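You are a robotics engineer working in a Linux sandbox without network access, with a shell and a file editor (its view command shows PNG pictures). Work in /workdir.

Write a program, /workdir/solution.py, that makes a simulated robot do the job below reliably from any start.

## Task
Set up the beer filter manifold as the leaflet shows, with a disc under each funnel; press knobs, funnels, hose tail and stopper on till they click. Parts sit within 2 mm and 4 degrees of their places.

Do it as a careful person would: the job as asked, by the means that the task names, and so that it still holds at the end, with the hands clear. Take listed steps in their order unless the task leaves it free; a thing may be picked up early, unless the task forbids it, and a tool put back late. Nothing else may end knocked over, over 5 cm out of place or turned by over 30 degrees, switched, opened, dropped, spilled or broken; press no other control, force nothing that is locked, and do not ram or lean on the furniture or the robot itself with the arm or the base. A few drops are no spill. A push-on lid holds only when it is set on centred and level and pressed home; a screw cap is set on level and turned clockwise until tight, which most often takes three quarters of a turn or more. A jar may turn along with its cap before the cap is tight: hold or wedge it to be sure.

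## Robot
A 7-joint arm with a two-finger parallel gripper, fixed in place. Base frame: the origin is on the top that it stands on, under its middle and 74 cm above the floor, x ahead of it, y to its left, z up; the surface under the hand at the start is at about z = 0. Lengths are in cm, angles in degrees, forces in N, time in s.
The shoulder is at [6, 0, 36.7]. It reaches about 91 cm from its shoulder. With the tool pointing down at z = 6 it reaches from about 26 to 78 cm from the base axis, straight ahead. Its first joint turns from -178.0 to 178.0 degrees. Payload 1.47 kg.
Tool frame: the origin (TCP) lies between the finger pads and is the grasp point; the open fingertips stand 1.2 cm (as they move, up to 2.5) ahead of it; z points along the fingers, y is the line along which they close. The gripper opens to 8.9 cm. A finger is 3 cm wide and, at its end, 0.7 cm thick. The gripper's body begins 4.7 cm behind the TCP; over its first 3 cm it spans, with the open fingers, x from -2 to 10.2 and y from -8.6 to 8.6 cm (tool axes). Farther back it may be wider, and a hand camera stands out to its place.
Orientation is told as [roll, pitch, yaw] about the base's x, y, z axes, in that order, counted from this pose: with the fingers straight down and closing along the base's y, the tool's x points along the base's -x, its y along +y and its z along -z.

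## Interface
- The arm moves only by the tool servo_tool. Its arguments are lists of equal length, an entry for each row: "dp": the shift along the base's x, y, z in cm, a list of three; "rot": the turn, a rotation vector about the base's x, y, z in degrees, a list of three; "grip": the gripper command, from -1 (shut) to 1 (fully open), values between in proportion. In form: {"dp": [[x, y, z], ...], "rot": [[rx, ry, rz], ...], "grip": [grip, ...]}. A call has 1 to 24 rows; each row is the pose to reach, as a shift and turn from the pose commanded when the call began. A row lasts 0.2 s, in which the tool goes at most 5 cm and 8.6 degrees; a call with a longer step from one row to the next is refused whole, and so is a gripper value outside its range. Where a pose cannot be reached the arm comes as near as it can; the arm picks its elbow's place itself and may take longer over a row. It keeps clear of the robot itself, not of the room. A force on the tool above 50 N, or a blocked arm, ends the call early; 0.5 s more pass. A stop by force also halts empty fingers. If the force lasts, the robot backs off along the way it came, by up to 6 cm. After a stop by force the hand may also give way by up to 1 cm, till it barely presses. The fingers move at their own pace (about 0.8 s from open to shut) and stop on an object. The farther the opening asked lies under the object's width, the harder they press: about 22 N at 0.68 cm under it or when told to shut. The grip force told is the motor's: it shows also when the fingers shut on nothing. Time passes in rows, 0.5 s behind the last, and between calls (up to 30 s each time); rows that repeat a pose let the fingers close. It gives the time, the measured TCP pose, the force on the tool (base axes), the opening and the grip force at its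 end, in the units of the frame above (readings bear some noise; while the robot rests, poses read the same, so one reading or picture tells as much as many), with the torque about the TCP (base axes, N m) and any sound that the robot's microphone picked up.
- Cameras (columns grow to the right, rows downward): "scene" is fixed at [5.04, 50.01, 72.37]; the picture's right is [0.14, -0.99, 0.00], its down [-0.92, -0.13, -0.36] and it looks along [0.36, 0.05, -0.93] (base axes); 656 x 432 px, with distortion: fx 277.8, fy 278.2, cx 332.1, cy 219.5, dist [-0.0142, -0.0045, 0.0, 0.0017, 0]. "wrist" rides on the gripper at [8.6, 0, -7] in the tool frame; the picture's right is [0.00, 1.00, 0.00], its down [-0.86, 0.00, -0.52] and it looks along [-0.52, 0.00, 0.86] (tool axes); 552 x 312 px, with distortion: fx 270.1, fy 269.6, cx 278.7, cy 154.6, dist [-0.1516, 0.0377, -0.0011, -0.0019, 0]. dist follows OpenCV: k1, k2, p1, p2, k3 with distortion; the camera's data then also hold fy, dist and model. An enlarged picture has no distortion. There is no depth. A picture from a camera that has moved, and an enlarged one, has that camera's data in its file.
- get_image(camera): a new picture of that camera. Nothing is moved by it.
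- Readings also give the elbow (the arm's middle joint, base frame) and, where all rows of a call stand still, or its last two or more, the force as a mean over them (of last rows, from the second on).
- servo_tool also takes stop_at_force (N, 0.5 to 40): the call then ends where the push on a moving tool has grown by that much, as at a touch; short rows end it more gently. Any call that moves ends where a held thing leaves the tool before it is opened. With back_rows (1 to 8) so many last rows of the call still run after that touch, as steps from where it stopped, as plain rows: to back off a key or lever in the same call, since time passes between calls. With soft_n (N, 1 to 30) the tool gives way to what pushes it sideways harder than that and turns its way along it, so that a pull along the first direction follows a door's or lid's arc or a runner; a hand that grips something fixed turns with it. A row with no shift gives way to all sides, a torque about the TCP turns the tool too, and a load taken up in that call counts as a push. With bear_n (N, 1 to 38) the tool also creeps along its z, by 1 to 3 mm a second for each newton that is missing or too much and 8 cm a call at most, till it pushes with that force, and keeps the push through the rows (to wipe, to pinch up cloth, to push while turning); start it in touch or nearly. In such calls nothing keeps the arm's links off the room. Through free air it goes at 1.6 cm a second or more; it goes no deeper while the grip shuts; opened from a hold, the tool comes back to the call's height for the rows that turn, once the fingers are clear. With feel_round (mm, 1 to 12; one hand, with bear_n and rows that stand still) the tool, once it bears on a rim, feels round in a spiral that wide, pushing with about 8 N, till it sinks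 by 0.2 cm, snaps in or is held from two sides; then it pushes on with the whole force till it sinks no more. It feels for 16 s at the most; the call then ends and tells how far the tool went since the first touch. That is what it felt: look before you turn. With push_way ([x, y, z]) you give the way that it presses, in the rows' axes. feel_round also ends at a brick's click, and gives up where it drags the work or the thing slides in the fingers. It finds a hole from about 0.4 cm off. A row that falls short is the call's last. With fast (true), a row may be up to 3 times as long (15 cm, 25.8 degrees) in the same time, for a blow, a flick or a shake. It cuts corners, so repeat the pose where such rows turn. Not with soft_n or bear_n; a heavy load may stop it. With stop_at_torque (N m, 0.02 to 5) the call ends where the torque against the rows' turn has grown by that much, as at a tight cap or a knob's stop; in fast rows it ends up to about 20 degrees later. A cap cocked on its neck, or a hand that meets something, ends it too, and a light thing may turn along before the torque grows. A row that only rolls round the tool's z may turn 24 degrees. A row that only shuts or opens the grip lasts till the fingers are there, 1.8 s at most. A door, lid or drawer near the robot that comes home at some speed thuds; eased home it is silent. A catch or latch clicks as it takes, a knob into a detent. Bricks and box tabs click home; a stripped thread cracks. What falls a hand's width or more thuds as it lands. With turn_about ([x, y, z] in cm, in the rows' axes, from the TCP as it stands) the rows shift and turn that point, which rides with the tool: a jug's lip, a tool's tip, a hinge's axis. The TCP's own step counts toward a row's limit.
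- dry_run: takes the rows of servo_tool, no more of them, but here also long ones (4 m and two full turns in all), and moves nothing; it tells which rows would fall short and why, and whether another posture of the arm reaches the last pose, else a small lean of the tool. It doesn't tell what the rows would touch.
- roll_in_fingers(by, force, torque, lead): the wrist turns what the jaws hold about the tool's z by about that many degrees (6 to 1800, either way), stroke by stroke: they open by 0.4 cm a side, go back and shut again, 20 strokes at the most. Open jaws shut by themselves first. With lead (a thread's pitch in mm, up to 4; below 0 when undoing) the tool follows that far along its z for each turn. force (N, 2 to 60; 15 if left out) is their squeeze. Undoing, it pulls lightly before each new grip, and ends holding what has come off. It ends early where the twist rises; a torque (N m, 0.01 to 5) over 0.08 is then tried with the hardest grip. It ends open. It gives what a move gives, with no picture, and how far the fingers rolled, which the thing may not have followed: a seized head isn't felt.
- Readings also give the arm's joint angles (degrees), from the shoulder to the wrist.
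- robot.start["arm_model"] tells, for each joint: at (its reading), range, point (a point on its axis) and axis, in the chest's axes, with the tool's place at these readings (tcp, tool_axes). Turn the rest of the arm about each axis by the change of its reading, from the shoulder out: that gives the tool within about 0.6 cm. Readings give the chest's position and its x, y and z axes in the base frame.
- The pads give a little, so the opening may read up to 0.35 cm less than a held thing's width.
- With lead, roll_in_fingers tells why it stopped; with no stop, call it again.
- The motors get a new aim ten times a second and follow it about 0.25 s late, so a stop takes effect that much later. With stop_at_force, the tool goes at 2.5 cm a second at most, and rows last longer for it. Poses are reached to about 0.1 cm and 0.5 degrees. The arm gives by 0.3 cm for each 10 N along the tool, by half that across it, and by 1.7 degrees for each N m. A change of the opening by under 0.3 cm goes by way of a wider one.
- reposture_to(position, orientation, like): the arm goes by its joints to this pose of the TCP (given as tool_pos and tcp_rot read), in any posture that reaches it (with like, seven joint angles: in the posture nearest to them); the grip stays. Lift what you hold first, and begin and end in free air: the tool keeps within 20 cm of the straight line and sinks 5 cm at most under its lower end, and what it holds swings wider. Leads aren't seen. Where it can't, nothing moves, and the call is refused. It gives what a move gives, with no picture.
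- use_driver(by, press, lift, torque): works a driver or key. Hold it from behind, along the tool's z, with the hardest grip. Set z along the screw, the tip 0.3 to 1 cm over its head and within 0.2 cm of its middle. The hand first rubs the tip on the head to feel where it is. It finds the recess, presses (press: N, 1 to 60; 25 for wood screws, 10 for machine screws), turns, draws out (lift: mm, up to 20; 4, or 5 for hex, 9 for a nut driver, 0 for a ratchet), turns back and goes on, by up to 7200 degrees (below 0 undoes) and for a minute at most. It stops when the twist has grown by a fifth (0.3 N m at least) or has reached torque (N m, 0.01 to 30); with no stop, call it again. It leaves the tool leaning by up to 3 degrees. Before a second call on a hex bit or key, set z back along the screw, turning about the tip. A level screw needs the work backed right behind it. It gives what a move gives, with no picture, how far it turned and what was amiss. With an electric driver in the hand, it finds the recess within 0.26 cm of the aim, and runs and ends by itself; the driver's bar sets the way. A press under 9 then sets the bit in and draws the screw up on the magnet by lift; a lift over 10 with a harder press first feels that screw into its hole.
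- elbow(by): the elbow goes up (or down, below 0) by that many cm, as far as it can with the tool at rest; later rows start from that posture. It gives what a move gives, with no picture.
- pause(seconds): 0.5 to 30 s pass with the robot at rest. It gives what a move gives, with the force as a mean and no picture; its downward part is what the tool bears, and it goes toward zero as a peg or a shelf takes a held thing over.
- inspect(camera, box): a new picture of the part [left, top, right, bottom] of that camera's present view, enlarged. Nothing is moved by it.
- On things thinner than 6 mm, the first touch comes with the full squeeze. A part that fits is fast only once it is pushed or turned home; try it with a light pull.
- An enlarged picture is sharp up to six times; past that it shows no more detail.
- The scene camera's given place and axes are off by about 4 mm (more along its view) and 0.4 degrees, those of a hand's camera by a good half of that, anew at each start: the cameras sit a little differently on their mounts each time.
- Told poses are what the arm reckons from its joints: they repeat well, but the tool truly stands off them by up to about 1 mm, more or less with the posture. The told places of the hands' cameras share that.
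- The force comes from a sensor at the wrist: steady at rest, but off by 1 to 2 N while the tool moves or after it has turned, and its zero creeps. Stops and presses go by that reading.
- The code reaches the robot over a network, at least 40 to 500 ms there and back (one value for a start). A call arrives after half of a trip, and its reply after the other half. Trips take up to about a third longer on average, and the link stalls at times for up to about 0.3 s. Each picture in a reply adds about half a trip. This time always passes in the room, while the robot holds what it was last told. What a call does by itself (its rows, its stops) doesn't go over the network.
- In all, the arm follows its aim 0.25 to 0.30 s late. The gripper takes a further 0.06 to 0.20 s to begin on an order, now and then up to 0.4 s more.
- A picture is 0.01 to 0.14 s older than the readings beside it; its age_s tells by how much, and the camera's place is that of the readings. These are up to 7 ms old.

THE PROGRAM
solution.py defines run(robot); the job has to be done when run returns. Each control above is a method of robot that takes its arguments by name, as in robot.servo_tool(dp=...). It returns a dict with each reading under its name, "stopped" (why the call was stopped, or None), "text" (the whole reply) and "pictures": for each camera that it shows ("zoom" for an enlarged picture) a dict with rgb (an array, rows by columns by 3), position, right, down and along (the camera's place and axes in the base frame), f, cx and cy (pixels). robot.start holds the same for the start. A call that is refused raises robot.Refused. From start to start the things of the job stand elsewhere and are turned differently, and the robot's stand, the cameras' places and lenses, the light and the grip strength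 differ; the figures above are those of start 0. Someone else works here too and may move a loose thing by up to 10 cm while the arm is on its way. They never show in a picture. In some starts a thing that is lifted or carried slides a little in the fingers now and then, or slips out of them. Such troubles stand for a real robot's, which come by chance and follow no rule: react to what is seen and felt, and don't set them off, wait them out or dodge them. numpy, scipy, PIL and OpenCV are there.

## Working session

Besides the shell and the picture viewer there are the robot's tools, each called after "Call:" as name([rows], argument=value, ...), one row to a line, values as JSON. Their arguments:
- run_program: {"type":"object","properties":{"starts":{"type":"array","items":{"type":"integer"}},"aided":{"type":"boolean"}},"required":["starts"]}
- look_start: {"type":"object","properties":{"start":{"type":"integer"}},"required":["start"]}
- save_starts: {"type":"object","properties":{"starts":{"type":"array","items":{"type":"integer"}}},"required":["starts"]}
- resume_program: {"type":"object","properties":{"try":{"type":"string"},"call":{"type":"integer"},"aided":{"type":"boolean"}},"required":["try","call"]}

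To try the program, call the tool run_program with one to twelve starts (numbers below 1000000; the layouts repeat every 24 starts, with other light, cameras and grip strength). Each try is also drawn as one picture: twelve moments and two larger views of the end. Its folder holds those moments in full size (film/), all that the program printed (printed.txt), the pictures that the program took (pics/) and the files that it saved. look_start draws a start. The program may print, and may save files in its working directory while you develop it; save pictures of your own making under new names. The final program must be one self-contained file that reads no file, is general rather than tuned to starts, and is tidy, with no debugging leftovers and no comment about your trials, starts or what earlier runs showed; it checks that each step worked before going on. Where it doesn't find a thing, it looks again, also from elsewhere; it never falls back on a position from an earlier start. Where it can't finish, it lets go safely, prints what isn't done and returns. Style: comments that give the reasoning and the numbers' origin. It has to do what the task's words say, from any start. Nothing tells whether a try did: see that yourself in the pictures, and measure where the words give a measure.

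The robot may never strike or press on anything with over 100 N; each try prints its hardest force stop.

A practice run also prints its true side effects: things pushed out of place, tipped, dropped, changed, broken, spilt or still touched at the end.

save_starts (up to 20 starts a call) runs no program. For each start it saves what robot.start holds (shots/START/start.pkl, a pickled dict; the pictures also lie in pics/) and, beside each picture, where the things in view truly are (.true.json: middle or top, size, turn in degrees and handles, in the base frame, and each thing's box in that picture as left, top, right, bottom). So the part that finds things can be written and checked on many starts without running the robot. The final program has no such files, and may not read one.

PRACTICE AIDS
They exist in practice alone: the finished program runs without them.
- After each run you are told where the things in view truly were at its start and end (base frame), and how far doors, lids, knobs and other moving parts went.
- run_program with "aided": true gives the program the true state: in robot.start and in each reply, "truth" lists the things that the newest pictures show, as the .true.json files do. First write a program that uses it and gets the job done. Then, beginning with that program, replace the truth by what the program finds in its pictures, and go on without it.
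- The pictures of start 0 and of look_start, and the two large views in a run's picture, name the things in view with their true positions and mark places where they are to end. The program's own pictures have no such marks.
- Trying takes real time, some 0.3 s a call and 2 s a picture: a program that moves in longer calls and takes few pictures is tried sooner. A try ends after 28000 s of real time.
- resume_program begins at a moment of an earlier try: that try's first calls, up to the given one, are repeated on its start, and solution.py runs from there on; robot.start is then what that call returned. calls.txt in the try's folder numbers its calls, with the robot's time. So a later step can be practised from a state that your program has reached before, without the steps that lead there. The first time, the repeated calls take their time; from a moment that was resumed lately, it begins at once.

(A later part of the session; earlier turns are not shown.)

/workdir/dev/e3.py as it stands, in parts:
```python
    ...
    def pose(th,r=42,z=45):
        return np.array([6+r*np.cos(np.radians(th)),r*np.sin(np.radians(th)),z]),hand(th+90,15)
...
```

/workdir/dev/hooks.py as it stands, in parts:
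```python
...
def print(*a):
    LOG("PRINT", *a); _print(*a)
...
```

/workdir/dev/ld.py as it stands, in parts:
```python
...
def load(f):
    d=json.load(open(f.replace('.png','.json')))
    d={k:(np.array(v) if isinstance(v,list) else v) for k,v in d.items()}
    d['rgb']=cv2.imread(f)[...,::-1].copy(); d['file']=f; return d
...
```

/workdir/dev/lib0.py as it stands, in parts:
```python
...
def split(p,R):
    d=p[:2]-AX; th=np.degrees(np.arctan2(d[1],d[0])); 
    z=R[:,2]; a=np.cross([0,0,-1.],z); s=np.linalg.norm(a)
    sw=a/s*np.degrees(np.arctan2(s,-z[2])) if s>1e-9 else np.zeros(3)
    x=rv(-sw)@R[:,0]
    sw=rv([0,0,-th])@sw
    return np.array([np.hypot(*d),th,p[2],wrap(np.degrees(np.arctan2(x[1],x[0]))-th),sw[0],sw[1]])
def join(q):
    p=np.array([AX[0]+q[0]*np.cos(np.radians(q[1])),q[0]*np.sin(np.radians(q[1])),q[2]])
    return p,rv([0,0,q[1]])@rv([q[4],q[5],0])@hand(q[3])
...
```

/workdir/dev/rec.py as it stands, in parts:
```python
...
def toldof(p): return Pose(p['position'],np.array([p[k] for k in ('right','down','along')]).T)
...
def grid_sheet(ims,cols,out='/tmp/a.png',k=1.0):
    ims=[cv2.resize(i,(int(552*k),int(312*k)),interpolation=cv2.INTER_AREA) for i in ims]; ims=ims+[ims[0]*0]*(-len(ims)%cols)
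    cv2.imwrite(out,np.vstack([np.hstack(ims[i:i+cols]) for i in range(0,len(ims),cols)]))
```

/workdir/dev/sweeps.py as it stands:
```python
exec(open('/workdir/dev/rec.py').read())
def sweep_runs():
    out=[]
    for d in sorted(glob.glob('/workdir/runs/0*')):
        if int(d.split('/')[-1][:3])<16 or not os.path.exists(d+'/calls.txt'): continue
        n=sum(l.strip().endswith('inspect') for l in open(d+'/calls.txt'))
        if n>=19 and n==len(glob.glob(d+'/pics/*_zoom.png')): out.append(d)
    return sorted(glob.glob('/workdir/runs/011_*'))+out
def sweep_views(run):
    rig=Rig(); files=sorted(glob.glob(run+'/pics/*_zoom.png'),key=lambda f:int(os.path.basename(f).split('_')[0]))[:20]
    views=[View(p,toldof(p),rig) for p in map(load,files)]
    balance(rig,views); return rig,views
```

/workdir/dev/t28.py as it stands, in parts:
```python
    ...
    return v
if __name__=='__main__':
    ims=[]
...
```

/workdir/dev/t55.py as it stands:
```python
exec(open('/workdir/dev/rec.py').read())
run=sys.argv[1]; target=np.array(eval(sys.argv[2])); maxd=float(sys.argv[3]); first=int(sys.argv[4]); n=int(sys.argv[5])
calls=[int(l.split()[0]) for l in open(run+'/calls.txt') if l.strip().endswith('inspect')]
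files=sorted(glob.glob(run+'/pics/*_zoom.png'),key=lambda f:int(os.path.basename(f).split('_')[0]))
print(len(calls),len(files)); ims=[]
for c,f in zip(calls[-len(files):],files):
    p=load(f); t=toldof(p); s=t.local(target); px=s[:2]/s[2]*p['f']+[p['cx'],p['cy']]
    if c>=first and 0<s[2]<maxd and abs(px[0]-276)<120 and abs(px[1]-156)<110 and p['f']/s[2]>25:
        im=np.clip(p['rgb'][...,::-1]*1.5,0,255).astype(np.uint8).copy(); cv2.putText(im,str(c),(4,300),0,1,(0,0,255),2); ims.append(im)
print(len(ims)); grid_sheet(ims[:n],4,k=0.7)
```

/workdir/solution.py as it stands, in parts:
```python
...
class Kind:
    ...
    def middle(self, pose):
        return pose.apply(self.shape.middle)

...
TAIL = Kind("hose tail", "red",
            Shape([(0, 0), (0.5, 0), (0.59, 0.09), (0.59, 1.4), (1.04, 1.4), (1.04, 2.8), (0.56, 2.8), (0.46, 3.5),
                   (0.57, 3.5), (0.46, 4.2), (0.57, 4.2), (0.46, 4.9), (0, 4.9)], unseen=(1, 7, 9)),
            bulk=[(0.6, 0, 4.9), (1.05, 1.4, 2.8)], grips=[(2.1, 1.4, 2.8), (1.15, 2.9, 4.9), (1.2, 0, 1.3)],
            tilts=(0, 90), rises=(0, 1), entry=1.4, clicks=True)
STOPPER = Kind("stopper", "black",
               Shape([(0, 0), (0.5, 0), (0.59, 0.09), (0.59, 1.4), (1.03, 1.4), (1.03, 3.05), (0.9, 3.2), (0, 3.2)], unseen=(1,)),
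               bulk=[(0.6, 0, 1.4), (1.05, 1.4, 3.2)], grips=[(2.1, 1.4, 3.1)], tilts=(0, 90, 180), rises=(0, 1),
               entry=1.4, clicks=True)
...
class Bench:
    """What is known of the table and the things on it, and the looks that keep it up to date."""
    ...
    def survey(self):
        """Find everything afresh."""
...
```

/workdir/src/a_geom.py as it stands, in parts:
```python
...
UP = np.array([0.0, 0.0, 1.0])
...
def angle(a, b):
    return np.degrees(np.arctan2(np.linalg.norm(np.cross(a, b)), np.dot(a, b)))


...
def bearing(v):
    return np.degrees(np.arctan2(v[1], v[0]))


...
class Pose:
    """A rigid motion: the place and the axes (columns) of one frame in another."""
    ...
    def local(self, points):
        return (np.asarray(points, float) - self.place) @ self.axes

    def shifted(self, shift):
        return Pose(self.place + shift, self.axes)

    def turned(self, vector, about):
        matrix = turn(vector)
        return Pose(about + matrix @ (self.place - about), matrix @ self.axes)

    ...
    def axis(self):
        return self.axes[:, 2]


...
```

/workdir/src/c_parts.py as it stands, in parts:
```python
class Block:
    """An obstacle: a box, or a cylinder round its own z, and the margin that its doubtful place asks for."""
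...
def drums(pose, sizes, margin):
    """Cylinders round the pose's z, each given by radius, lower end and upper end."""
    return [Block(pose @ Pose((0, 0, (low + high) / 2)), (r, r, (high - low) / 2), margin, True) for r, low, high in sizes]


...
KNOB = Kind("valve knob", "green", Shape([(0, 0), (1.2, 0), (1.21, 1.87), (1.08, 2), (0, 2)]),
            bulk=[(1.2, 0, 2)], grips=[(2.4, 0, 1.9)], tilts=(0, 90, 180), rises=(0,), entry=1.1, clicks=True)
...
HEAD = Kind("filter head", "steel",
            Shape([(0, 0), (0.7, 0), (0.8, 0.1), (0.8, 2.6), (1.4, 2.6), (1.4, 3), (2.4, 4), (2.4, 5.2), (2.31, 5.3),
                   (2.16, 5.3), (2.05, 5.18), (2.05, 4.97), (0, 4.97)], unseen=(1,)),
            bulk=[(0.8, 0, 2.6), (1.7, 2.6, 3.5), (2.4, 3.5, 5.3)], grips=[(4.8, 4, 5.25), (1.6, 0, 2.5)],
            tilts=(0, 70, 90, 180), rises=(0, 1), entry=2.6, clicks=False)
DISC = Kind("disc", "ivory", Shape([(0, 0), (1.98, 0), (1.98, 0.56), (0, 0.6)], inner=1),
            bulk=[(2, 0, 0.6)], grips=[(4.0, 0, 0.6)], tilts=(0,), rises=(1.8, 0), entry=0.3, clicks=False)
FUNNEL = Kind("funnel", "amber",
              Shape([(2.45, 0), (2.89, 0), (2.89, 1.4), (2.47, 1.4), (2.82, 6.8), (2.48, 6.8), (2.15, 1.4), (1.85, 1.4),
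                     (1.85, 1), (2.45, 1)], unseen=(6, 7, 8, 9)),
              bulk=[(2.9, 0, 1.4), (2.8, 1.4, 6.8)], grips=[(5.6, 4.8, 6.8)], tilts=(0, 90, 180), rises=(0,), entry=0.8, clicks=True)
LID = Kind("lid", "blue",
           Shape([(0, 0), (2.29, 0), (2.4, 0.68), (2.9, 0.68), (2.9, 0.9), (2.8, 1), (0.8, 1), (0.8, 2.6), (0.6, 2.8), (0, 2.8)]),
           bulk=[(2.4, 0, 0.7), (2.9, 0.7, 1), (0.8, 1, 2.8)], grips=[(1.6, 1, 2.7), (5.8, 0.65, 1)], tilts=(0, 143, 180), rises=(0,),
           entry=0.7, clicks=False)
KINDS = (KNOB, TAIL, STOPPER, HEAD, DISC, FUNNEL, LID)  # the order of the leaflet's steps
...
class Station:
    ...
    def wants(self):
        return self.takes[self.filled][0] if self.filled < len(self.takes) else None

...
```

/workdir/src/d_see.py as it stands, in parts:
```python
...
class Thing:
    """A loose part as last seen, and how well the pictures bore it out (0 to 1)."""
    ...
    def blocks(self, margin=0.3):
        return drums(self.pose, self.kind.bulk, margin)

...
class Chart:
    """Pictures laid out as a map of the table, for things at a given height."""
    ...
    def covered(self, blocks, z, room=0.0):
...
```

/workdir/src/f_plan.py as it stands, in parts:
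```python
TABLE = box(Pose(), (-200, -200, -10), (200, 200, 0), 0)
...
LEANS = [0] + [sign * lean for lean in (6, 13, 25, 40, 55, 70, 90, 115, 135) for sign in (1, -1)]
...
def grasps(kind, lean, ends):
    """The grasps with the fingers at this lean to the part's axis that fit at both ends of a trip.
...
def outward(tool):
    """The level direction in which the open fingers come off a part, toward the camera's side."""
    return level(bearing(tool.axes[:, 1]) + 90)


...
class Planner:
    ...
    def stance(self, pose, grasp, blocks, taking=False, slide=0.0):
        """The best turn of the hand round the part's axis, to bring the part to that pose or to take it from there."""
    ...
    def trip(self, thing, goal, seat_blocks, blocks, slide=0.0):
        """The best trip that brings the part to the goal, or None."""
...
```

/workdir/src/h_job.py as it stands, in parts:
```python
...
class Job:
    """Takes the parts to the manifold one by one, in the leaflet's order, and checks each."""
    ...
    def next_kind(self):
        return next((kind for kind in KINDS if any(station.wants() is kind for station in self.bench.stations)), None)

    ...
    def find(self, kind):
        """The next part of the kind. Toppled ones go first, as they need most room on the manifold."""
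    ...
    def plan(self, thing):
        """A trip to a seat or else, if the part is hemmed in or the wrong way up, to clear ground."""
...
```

View /tmp/a.png

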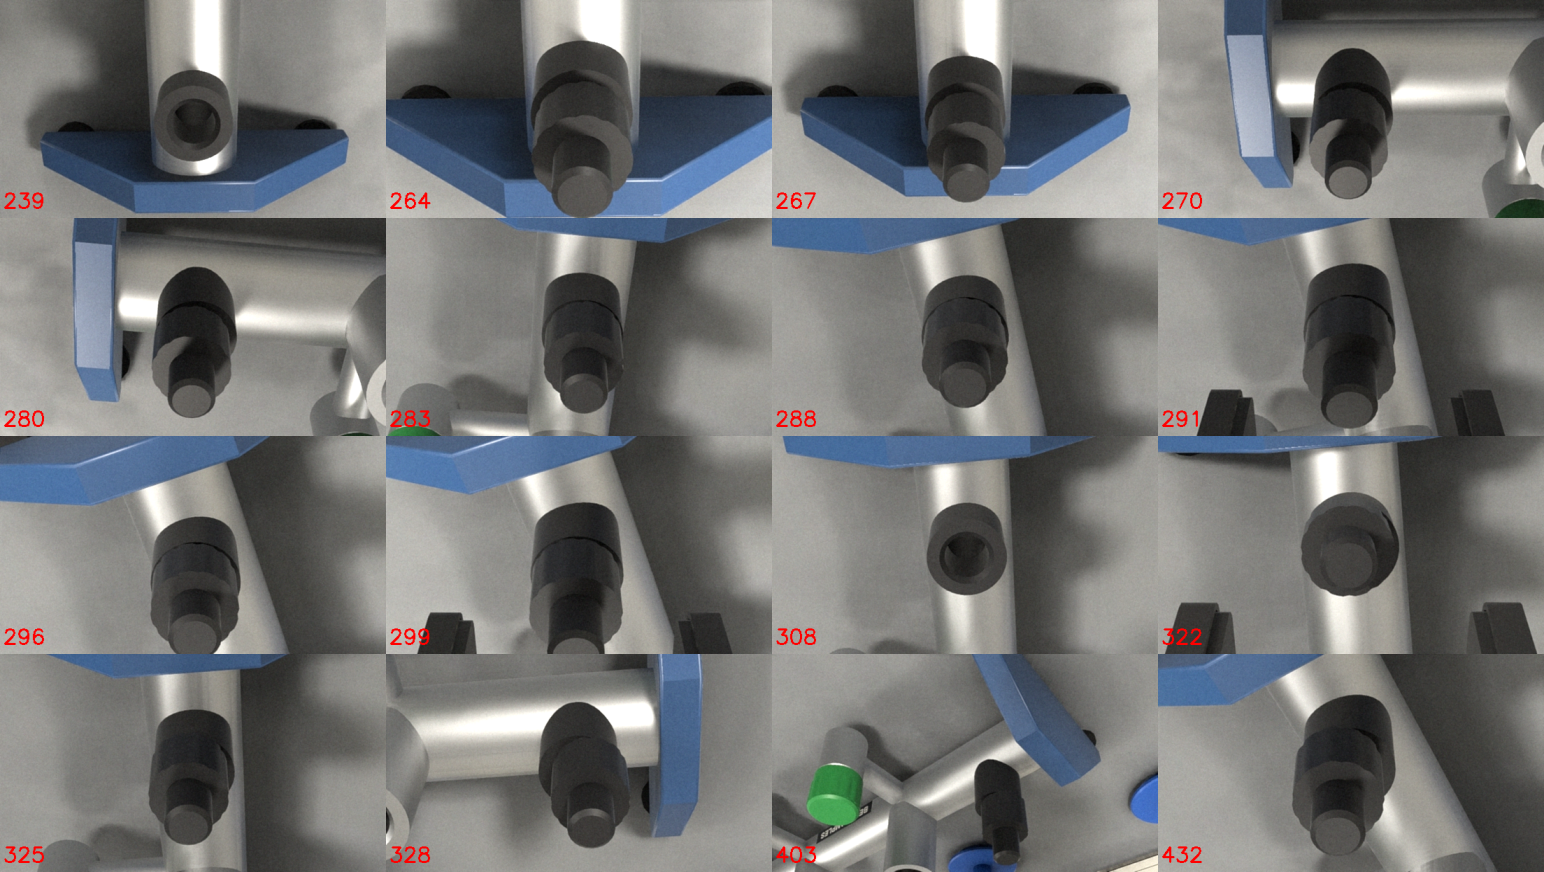

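```bash
cd /workdir && cat runs/038_start1[2-5]/printed.txt runs/038_start19/printed.txt runs/038_start2[013]/printed.txt | head; (dmesg 2>/dev/null | grep -i -E "oom|killed" | tail -12); for s in 12 13 14 15 16 17 18 19 20 21 22 23; do echo "$s $(stat -c %y runs/038_start$s/solution.py | cut -c12-19) first $(stat -c %y $(ls -tr runs/038_start$s/pics/*zoom.png | head -1) | cut -c12-19) 20th $(stat -c %y $(ls -tr runs/038_start$s/pics/*zoom.png | sed -n 20p) | cut -c12-19) printed $(stat -c %y runs/038_start$s/printed.txt | cut -c12-19)"; done; cat > dev/t56.py <<'EOF'
import resource,time
exec(open('/workdir/dev/sweeps.py').read())
class FakeArm: pass
def mem(): return resource.getrusage(resource.RUSAGE_SELF).ru_maxrss//1024
print('import',mem())
rig,V=sweep_views(sys.argv[1]); print('views',mem()); arm=FakeArm(); arm.rig=rig; b=Bench(arm,None); b.sweep=lambda:V; b.views_of=lambda *a,**k:[]
t0=time.time(); b.survey(); print('survey',mem(),'%.0fs'%(time.time()-t0),len(b.loose))
for t in b.loose:
    if t.kind in (TAIL,STOPPER) or t.tilt>4 or t.score<0.6: print('  ',t.kind.name,t.middle.round(1),round(t.tilt),round(t.score,2))
EOF
OMP_NUM_THREADS=1 python dev/t56.py runs/038_start12
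```

```text
12 08:08:35 first 00:00:00 20th 00:00:00 printed 08:08:35
13 08:08:19 first 00:00:00 20th 00:00:00 printed 08:08:20
14 08:08:35 first 00:00:00 20th 00:00:00 printed 08:08:35
15 08:08:35 first 00:00:00 20th 00:00:00 printed 08:08:35
16 08:08:20 first 00:00:00 20th 00:00:00 printed 08:40:41
17 08:08:48 first 00:00:00 20th 00:00:00 printed 08:21:46
18 08:08:51 first 00:00:00 20th 00:00:00 printed 08:43:53
19 08:08:19 first 00:00:00 20th 00:00:00 printed 08:08:20
20 08:08:19 first 00:00:00 20th 00:00:00 printed 08:08:20
21 08:08:32 first 00:00:00 20th 00:00:00 printed 08:08:32
22 08:08:52 first 00:00:00 20th 00:00:00 printed 09:01:26
23 08:08:52 first 00:00:00 20th 00:00:00 printed 08:08:52
import 93
views 258
survey 407 14s 17
   hose tail [ 30.7 -34.8   2.4] 0 0.89
   stopper [ 46.3 -17.6   1.6] 0 0.88
```

```bash
cd /workdir && python dev/t55.py runs/038_start18 "[15.5,-2.5,1.6]" 45 0 4; cat > dev/t57.py <<'EOF'
exec(open('/workdir/dev/rec.py').read())
def crops(run,target,span,n,first=0,last=9999):
    target=np.array(target,float)
    calls=[int(l.split()[0]) for l in open(run+'/calls.txt') if l.strip().endswith('inspect')]
    files=sorted(glob.glob(run+'/pics/*_zoom.png'),key=lambda f:int(os.path.basename(f).split('_')[0])); out=[]
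    for c,f in zip(calls,files):
        if not first<=c<=last: continue
        p=load(f); t=toldof(p); s=t.local(target); px=s[:2]/s[2]*p['f']+[p['cx'],p['cy']]; k=p['f']/s[2]
        if s[2]>0 and abs(px[0]-276)<240 and abs(px[1]-156)<130:
            z=276/(span*k); M=np.array([[z,0,276-z*px[0]],[0,z,156-z*px[1]]])
            im=cv2.warpAffine(np.clip(p['rgb'][...,::-1]*1.7,0,255).astype(np.uint8),M,(552,312),flags=cv2.INTER_CUBIC); cv2.putText(im,'%d %s'%(c,t.place.round().astype(int).tolist()),(4,300),0,0.7,(0,0,255),2); cv2.circle(im,(276,156),3,(0,255,0),-1); out.append(im)
    return [out[i] for i in np.unique(np.linspace(0,len(out)-1,n).astype(int))]
if __name__=='__main__':
    grid_sheet(crops('runs/038_start18',[15.5,-2.5,1.6],16,6,0,400)+crops('runs/038_start22',[15.2,13.2,5],16,6,0,200),3)
EOF
python dev/t57.py
```

```text
167 167
1
```

View /tmp/a.png

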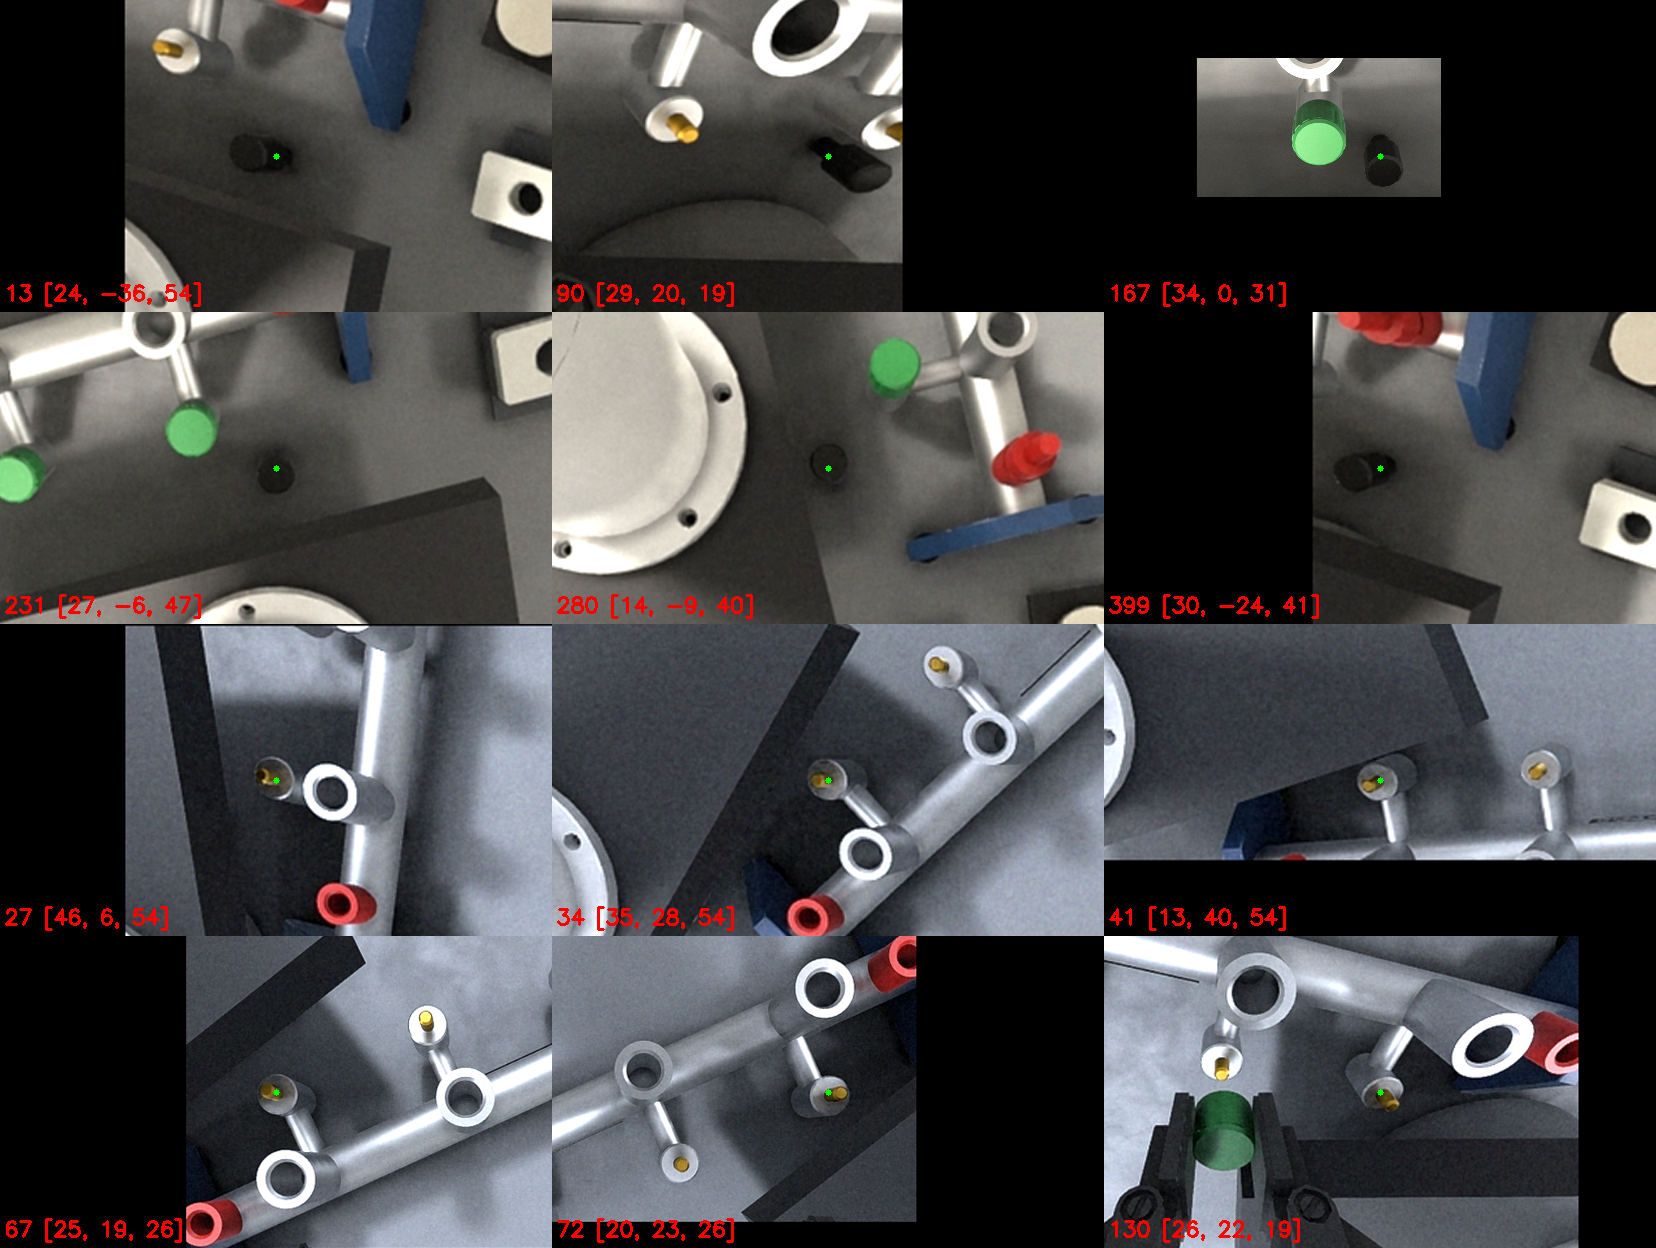

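```bash
cd /workdir && cat > dev/layouts.py <<'EOF'
"""offline Job for each layout, from a recorded sweep (cached)"""
exec(open('/workdir/dev/sweeps.py').read())
import time,warnings; warnings.simplefilter('ignore')
RUN={int(r.split('start')[1])%24:r for r in sorted(glob.glob('/workdir/runs/03[678]_start*'))}
class FakeRobot:
    start=pickle.load(open('/workdir/shots/0/start.pkl','rb'))
def job_for(layout,fresh=False):
    job=Job(FakeRobot()); b=job.bench; f='/workdir/dev/cache/L%d.pkl'%layout; os.makedirs('/workdir/dev/cache',exist_ok=True)
    if fresh or not os.path.exists(f):
        rig,V=sweep_views(RUN[layout]); job.arm.rig=rig; b.sweep=lambda:V; b.views_of=lambda *a,**k:[]; b.survey(); del b.sweep,b.views_of
        blk=lambda x:(x.pose.place,x.pose.axes,x.half,x.margin,x.is_round)
        pickle.dump(((b.manifold.place,b.manifold.axes),blk(b.table),[blk(x) for x in b.fixtures],[(KINDS.index(t.kind),t.pose.place,t.pose.axes,t.score) for t in b.loose]),open(f,'wb'))
    m,t,fx,ls=pickle.load(open(f,'rb')); mk=lambda x:Block(Pose(x[0],x[1]),*x[2:])
    b.manifold,b.table,b.fixtures=Pose(*m),mk(t),[mk(x) for x in fx]; b.loose=[Thing(KINDS[k],Pose(p,a),s) for k,p,a,s in ls]; job.lost=False; b.is_calibrated=True; b.home=b.manifold
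    return job
def lean_of(g): return round(angle(g.tool.axis,-UP)*np.sign(g.tool.axis[0]))
EOF
cat > dev/t58.py <<'EOF'
exec(open('/workdir/dev/layouts.py').read())
for L in eval(sys.argv[1]):
    job=job_for(L); b=job.bench; out=[]; t0=time.time()
    while job.next_kind():
        kind=job.next_kind(); t=job.find(kind); note=''
        for hop in range(3):
            try: trip=job.plan(t)
            except Setback: note+=' NO-GRASP'; trip=None; job.stale=[]; break
            b.loose.remove(t)
            if trip.station: break
            note+=' hop'; t=Thing(kind,trip.goal,1.0); b.loose.append(t)
        else: note+=' NO-SEAT'; b.loose.remove(t); trip=None
        st=trip.station if trip else next(s for s in b.stations if s.wants() is kind); st.filled+=1
        if note or abs(lean_of(trip.grasp))>13 or min(trip.pick.gap,trip.place.gap)<0.2: out.append('%s>%s%s %s'%(kind.name[-4:],st.name[:3],note,'a%d %.1f/%.1f'%(lean_of(trip.grasp),trip.pick.gap,trip.place.gap) if trip else ''))
    print(L,b.manifold.place[:2].round(1),round(bearing(b.manifold.axes[:,0])),'%.0fs'%(time.time()-t0),'; '.join(out),flush=True)
EOF
export OMP_NUM_THREADS=1; (python dev/t58.py "[18,12,14,16,20,0,2,4,6,8,10]" > /tmp/o0.txt 2>&1 & python dev/t58.py "[22,13,15,17,19,21,23,1,3,5,7,9,11]" > /tmp/o1.txt 2>&1; wait); sort -n /tmp/o0.txt /tmp/o1.txt
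```

```text
Still running in the background as job /tmp/bash_jobs.1000/90b91b8de257 (pid 11025).
```

```bash
sort -n /tmp/o0.txt /tmp/o1.txt; ps aux | grep t58 | head -3
```

```text
0 [28.1 21. ] 90 19s 
1 [30.4 12.1] -89 39s 
2 [29.6 14.7] -78 29s 
3 [ 31.6 -17.1] -90 72s knob>lef a-25 0.8/0.8; knob>mid a-25 1.1/1.0; head>lef a-25 0.7/2.8
4 [29.  12.2] -84 45s head>lef a40 0.9/2.8
5 [32.9  2.8] -87 17s 
6 [27.9  7.3] -87 79s tail>red hop a-40 1.8/0.3
7 [25.2 18.6] -96 77s tail>red hop a-55 2.5/0.3
8 [43.5  1.4] 90 11s 
9 [28.8 17.1] -87 18s 
10 [31.9  2.3] -91 32s 
11 [28.1 16.4] -95 47s 
12 [30.2 11.9] -91 22s 
13 [31.6 17.1] -90 32s tail>red a-55 1.4/0.1
14 [32.2 16.9] -91 46s head>rig a-25 1.9/2.7; disc>lef NO-GRASP 
15 [30.4 11.4] -92 38s 
16 [31.4  1.7] -91 32s 
17 [31.9  8.1] -93 47s 
18 [25.1 10.2] -91 85s knob>rig a-25 5.8/0.8; pper>bla NO-GRASP 
19 [26.4 14.6] -87 77s disc>lef NO-GRASP 
20 [30.1 14. ] -86 17s 
21 [28.2 13.5] -79 25s 
22 [22.6 21.2] -104 286s knob>rig hop hop hop NO-SEAT ; tail>red a-25 4.5/0.9; head>rig a-25 0.1/2.1
23 [27.  13.3] -74 47s head>lef a-40 0.4/2.8
agent    11442  0.0  0.0   4320  2576 ?        S    10:18   0:00 grep t58
```

```bash
cd /workdir && cat > dev/t59.py <<'EOF'
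exec(open('/workdir/dev/layouts.py').read())
def draw(job,title='',extra=()):
    b=job.bench; ch=Chart([]); im=np.full((*ch.GRID.shape[:2],3),255,np.uint8)
    for z,c in ((0.3,200),(2,160),(4.5,120),(7,70)): im[ch.covered(b.blocks(),z)]=c
    col={KNOB:(0,160,0),TAIL:(0,0,255),STOPPER:(255,0,255),HEAD:(160,120,0),DISC:(0,220,220),FUNNEL:(0,120,255),LID:(255,0,0)}
    for t in b.loose: im[ch.covered(t.blocks(0),t.middle[2])]=col[t.kind]
    im[ch.covered(drums(b.manifold@Pose((15.5,0,0)),[(1,0,2)],0),1)]=(0,0,160)
    im=cv2.resize(im[::-1,::-1][55:250,40:370],None,fx=2.4,fy=2.4,interpolation=cv2.INTER_NEAREST); cv2.putText(im,title,(5,25),0,0.9,(0,0,255),2); return im
if __name__=='__main__':
    ims=[]
    for L in (14,19,18,22):
        job=job_for(L); ims.append(draw(job,str(L)))
        print(L,[(t.kind.name[-4:],t.middle.round(1).tolist()) for t in job.bench.loose if t.kind is DISC])
    cv2.imwrite('/tmp/a.png',np.vstack([np.hstack(ims[:2]),np.hstack(ims[2:])]))
EOF
OMP_NUM_THREADS=1 python dev/t59.py
```

```text
14 [('disc', [36.0, -10.4, 2.1]), ('disc', [35.5, -18.4, 2.1]), ('disc', [35.8, -10.2, 1.1])]
19 [('disc', [33.6, -10.5, 2.1]), ('disc', [32.5, -26.5, 2.1]), ('disc', [33.4, -10.3, 0.3])]
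18 [('disc', [25.7, -31.6, 2.1]), ('disc', [26.5, -23.7, 2.1]), ('disc', [27.3, -15.7, 2.1])]
22 [('disc', [30.7, -6.8, 2.1]), ('disc', [29.8, -22.8, 2.1]), ('disc', [30.2, -14.7, 2.1])]
```

View /tmp/a.png

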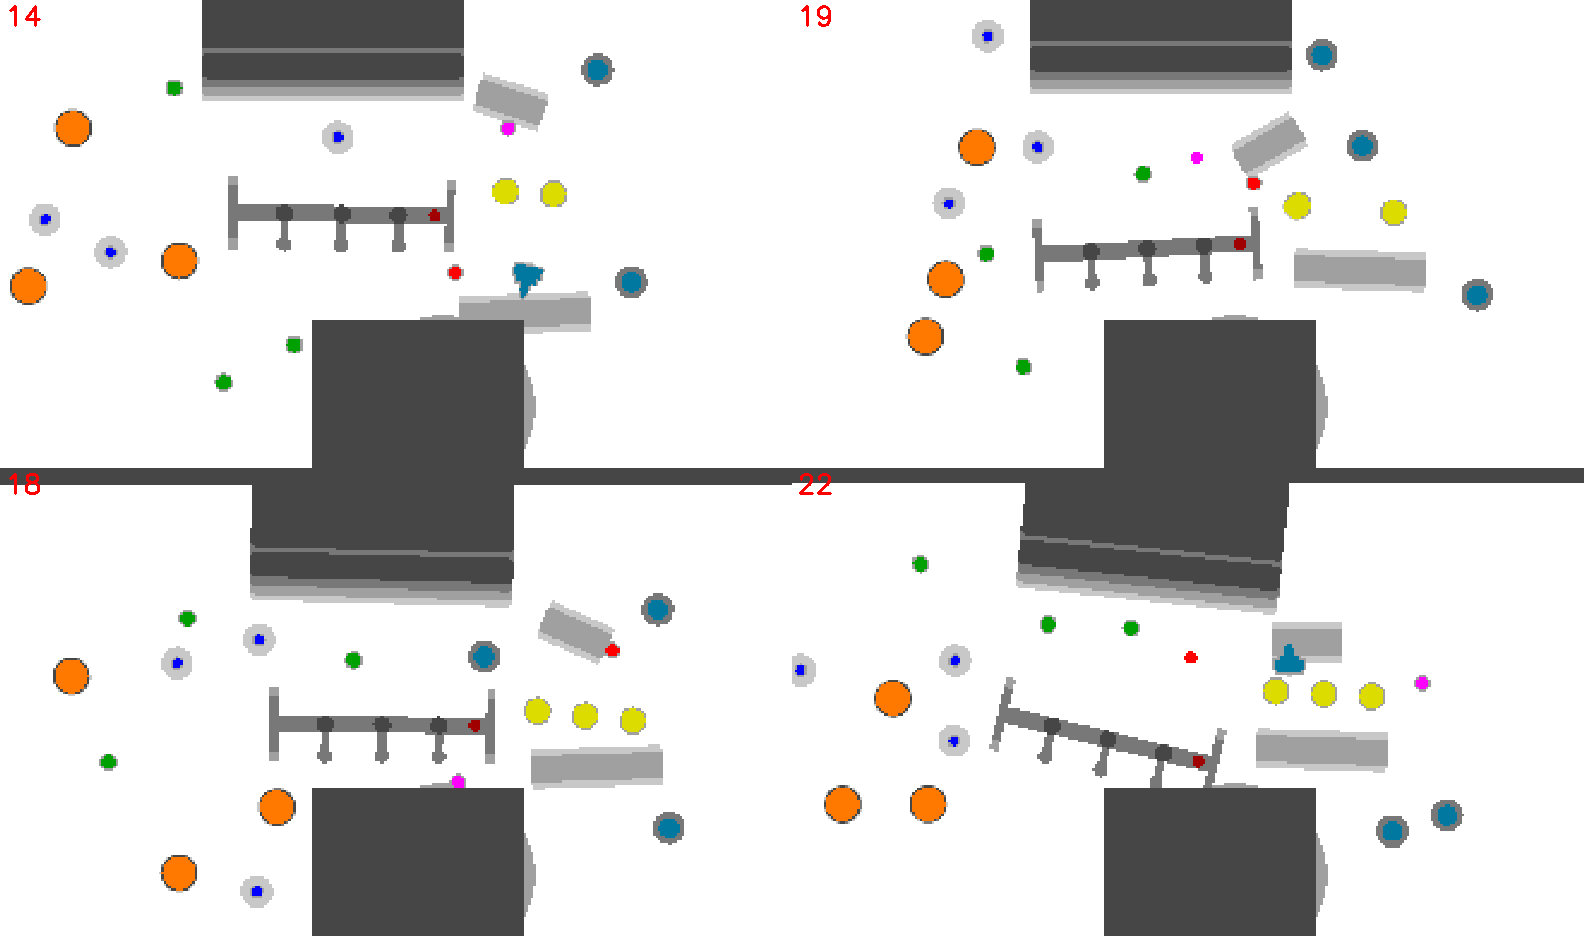

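```bash
cd /workdir && cat > dev/t60.py <<'EOF'
exec(open('/workdir/dev/layouts.py').read())
job=job_for(18); b=job.bench; P=job.planner
t=[t for t in b.loose if t.kind is STOPPER][0]; print(t.pose.place.round(2))
def options(blocks,slides=(0,3.5,-3.5)):
    out=[]
    for lean in LEANS[:15]:
        for g in grasps(STOPPER,lean,[(t.pose,[TABLE],0.2)]):
            s=next(filter(None,(P.stance(t.pose,g,blocks,True,sl) for sl in slides)),None)
            if s: out.append('a%d h%d g%.1f s%.0f j%s'%(lean,bearing(outward(s.tool)),s.gap,np.linalg.norm(s.slide),s.joints.round().astype(int).tolist())); break
    return out
m0=b.manifold
t0=time.time(); print('bare',options(b.blocks(t)),time.time()-t0)
b.manifold=None; print('no manifold',options(b.blocks(t)))
b.manifold=m0
for s in b.stations[:4]: s.filled=1
b.loose=[x for x in b.loose if x.kind not in (KNOB,TAIL)]
for sh,a in (((4.3,0),0),((4.3,0),13.5),((3,3),13.5),((0,4.3),0),((0,-4.3),0),((3,-3),13.5),((4.3,0),25)):
    b.manifold=m0.turned(UP*a,m0.place).shifted([*sh,0]); print(sh,a,options(b.blocks(t,*[x for x in b.loose if x.kind is HEAD])),flush=True)
EOF
OMP_NUM_THREADS=1 python dev/t60.py
```

```text
[15.52 -2.52  0.  ]
bare [] 3.900958776473999
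no manifold []
(4.3, 0) 0 []
(4.3, 0) 13.5 []
(3, 3) 13.5 []
(0, 4.3) 0 []
(0, -4.3) 0 []
(3, -3) 13.5 []
(4.3, 0) 25 []
```

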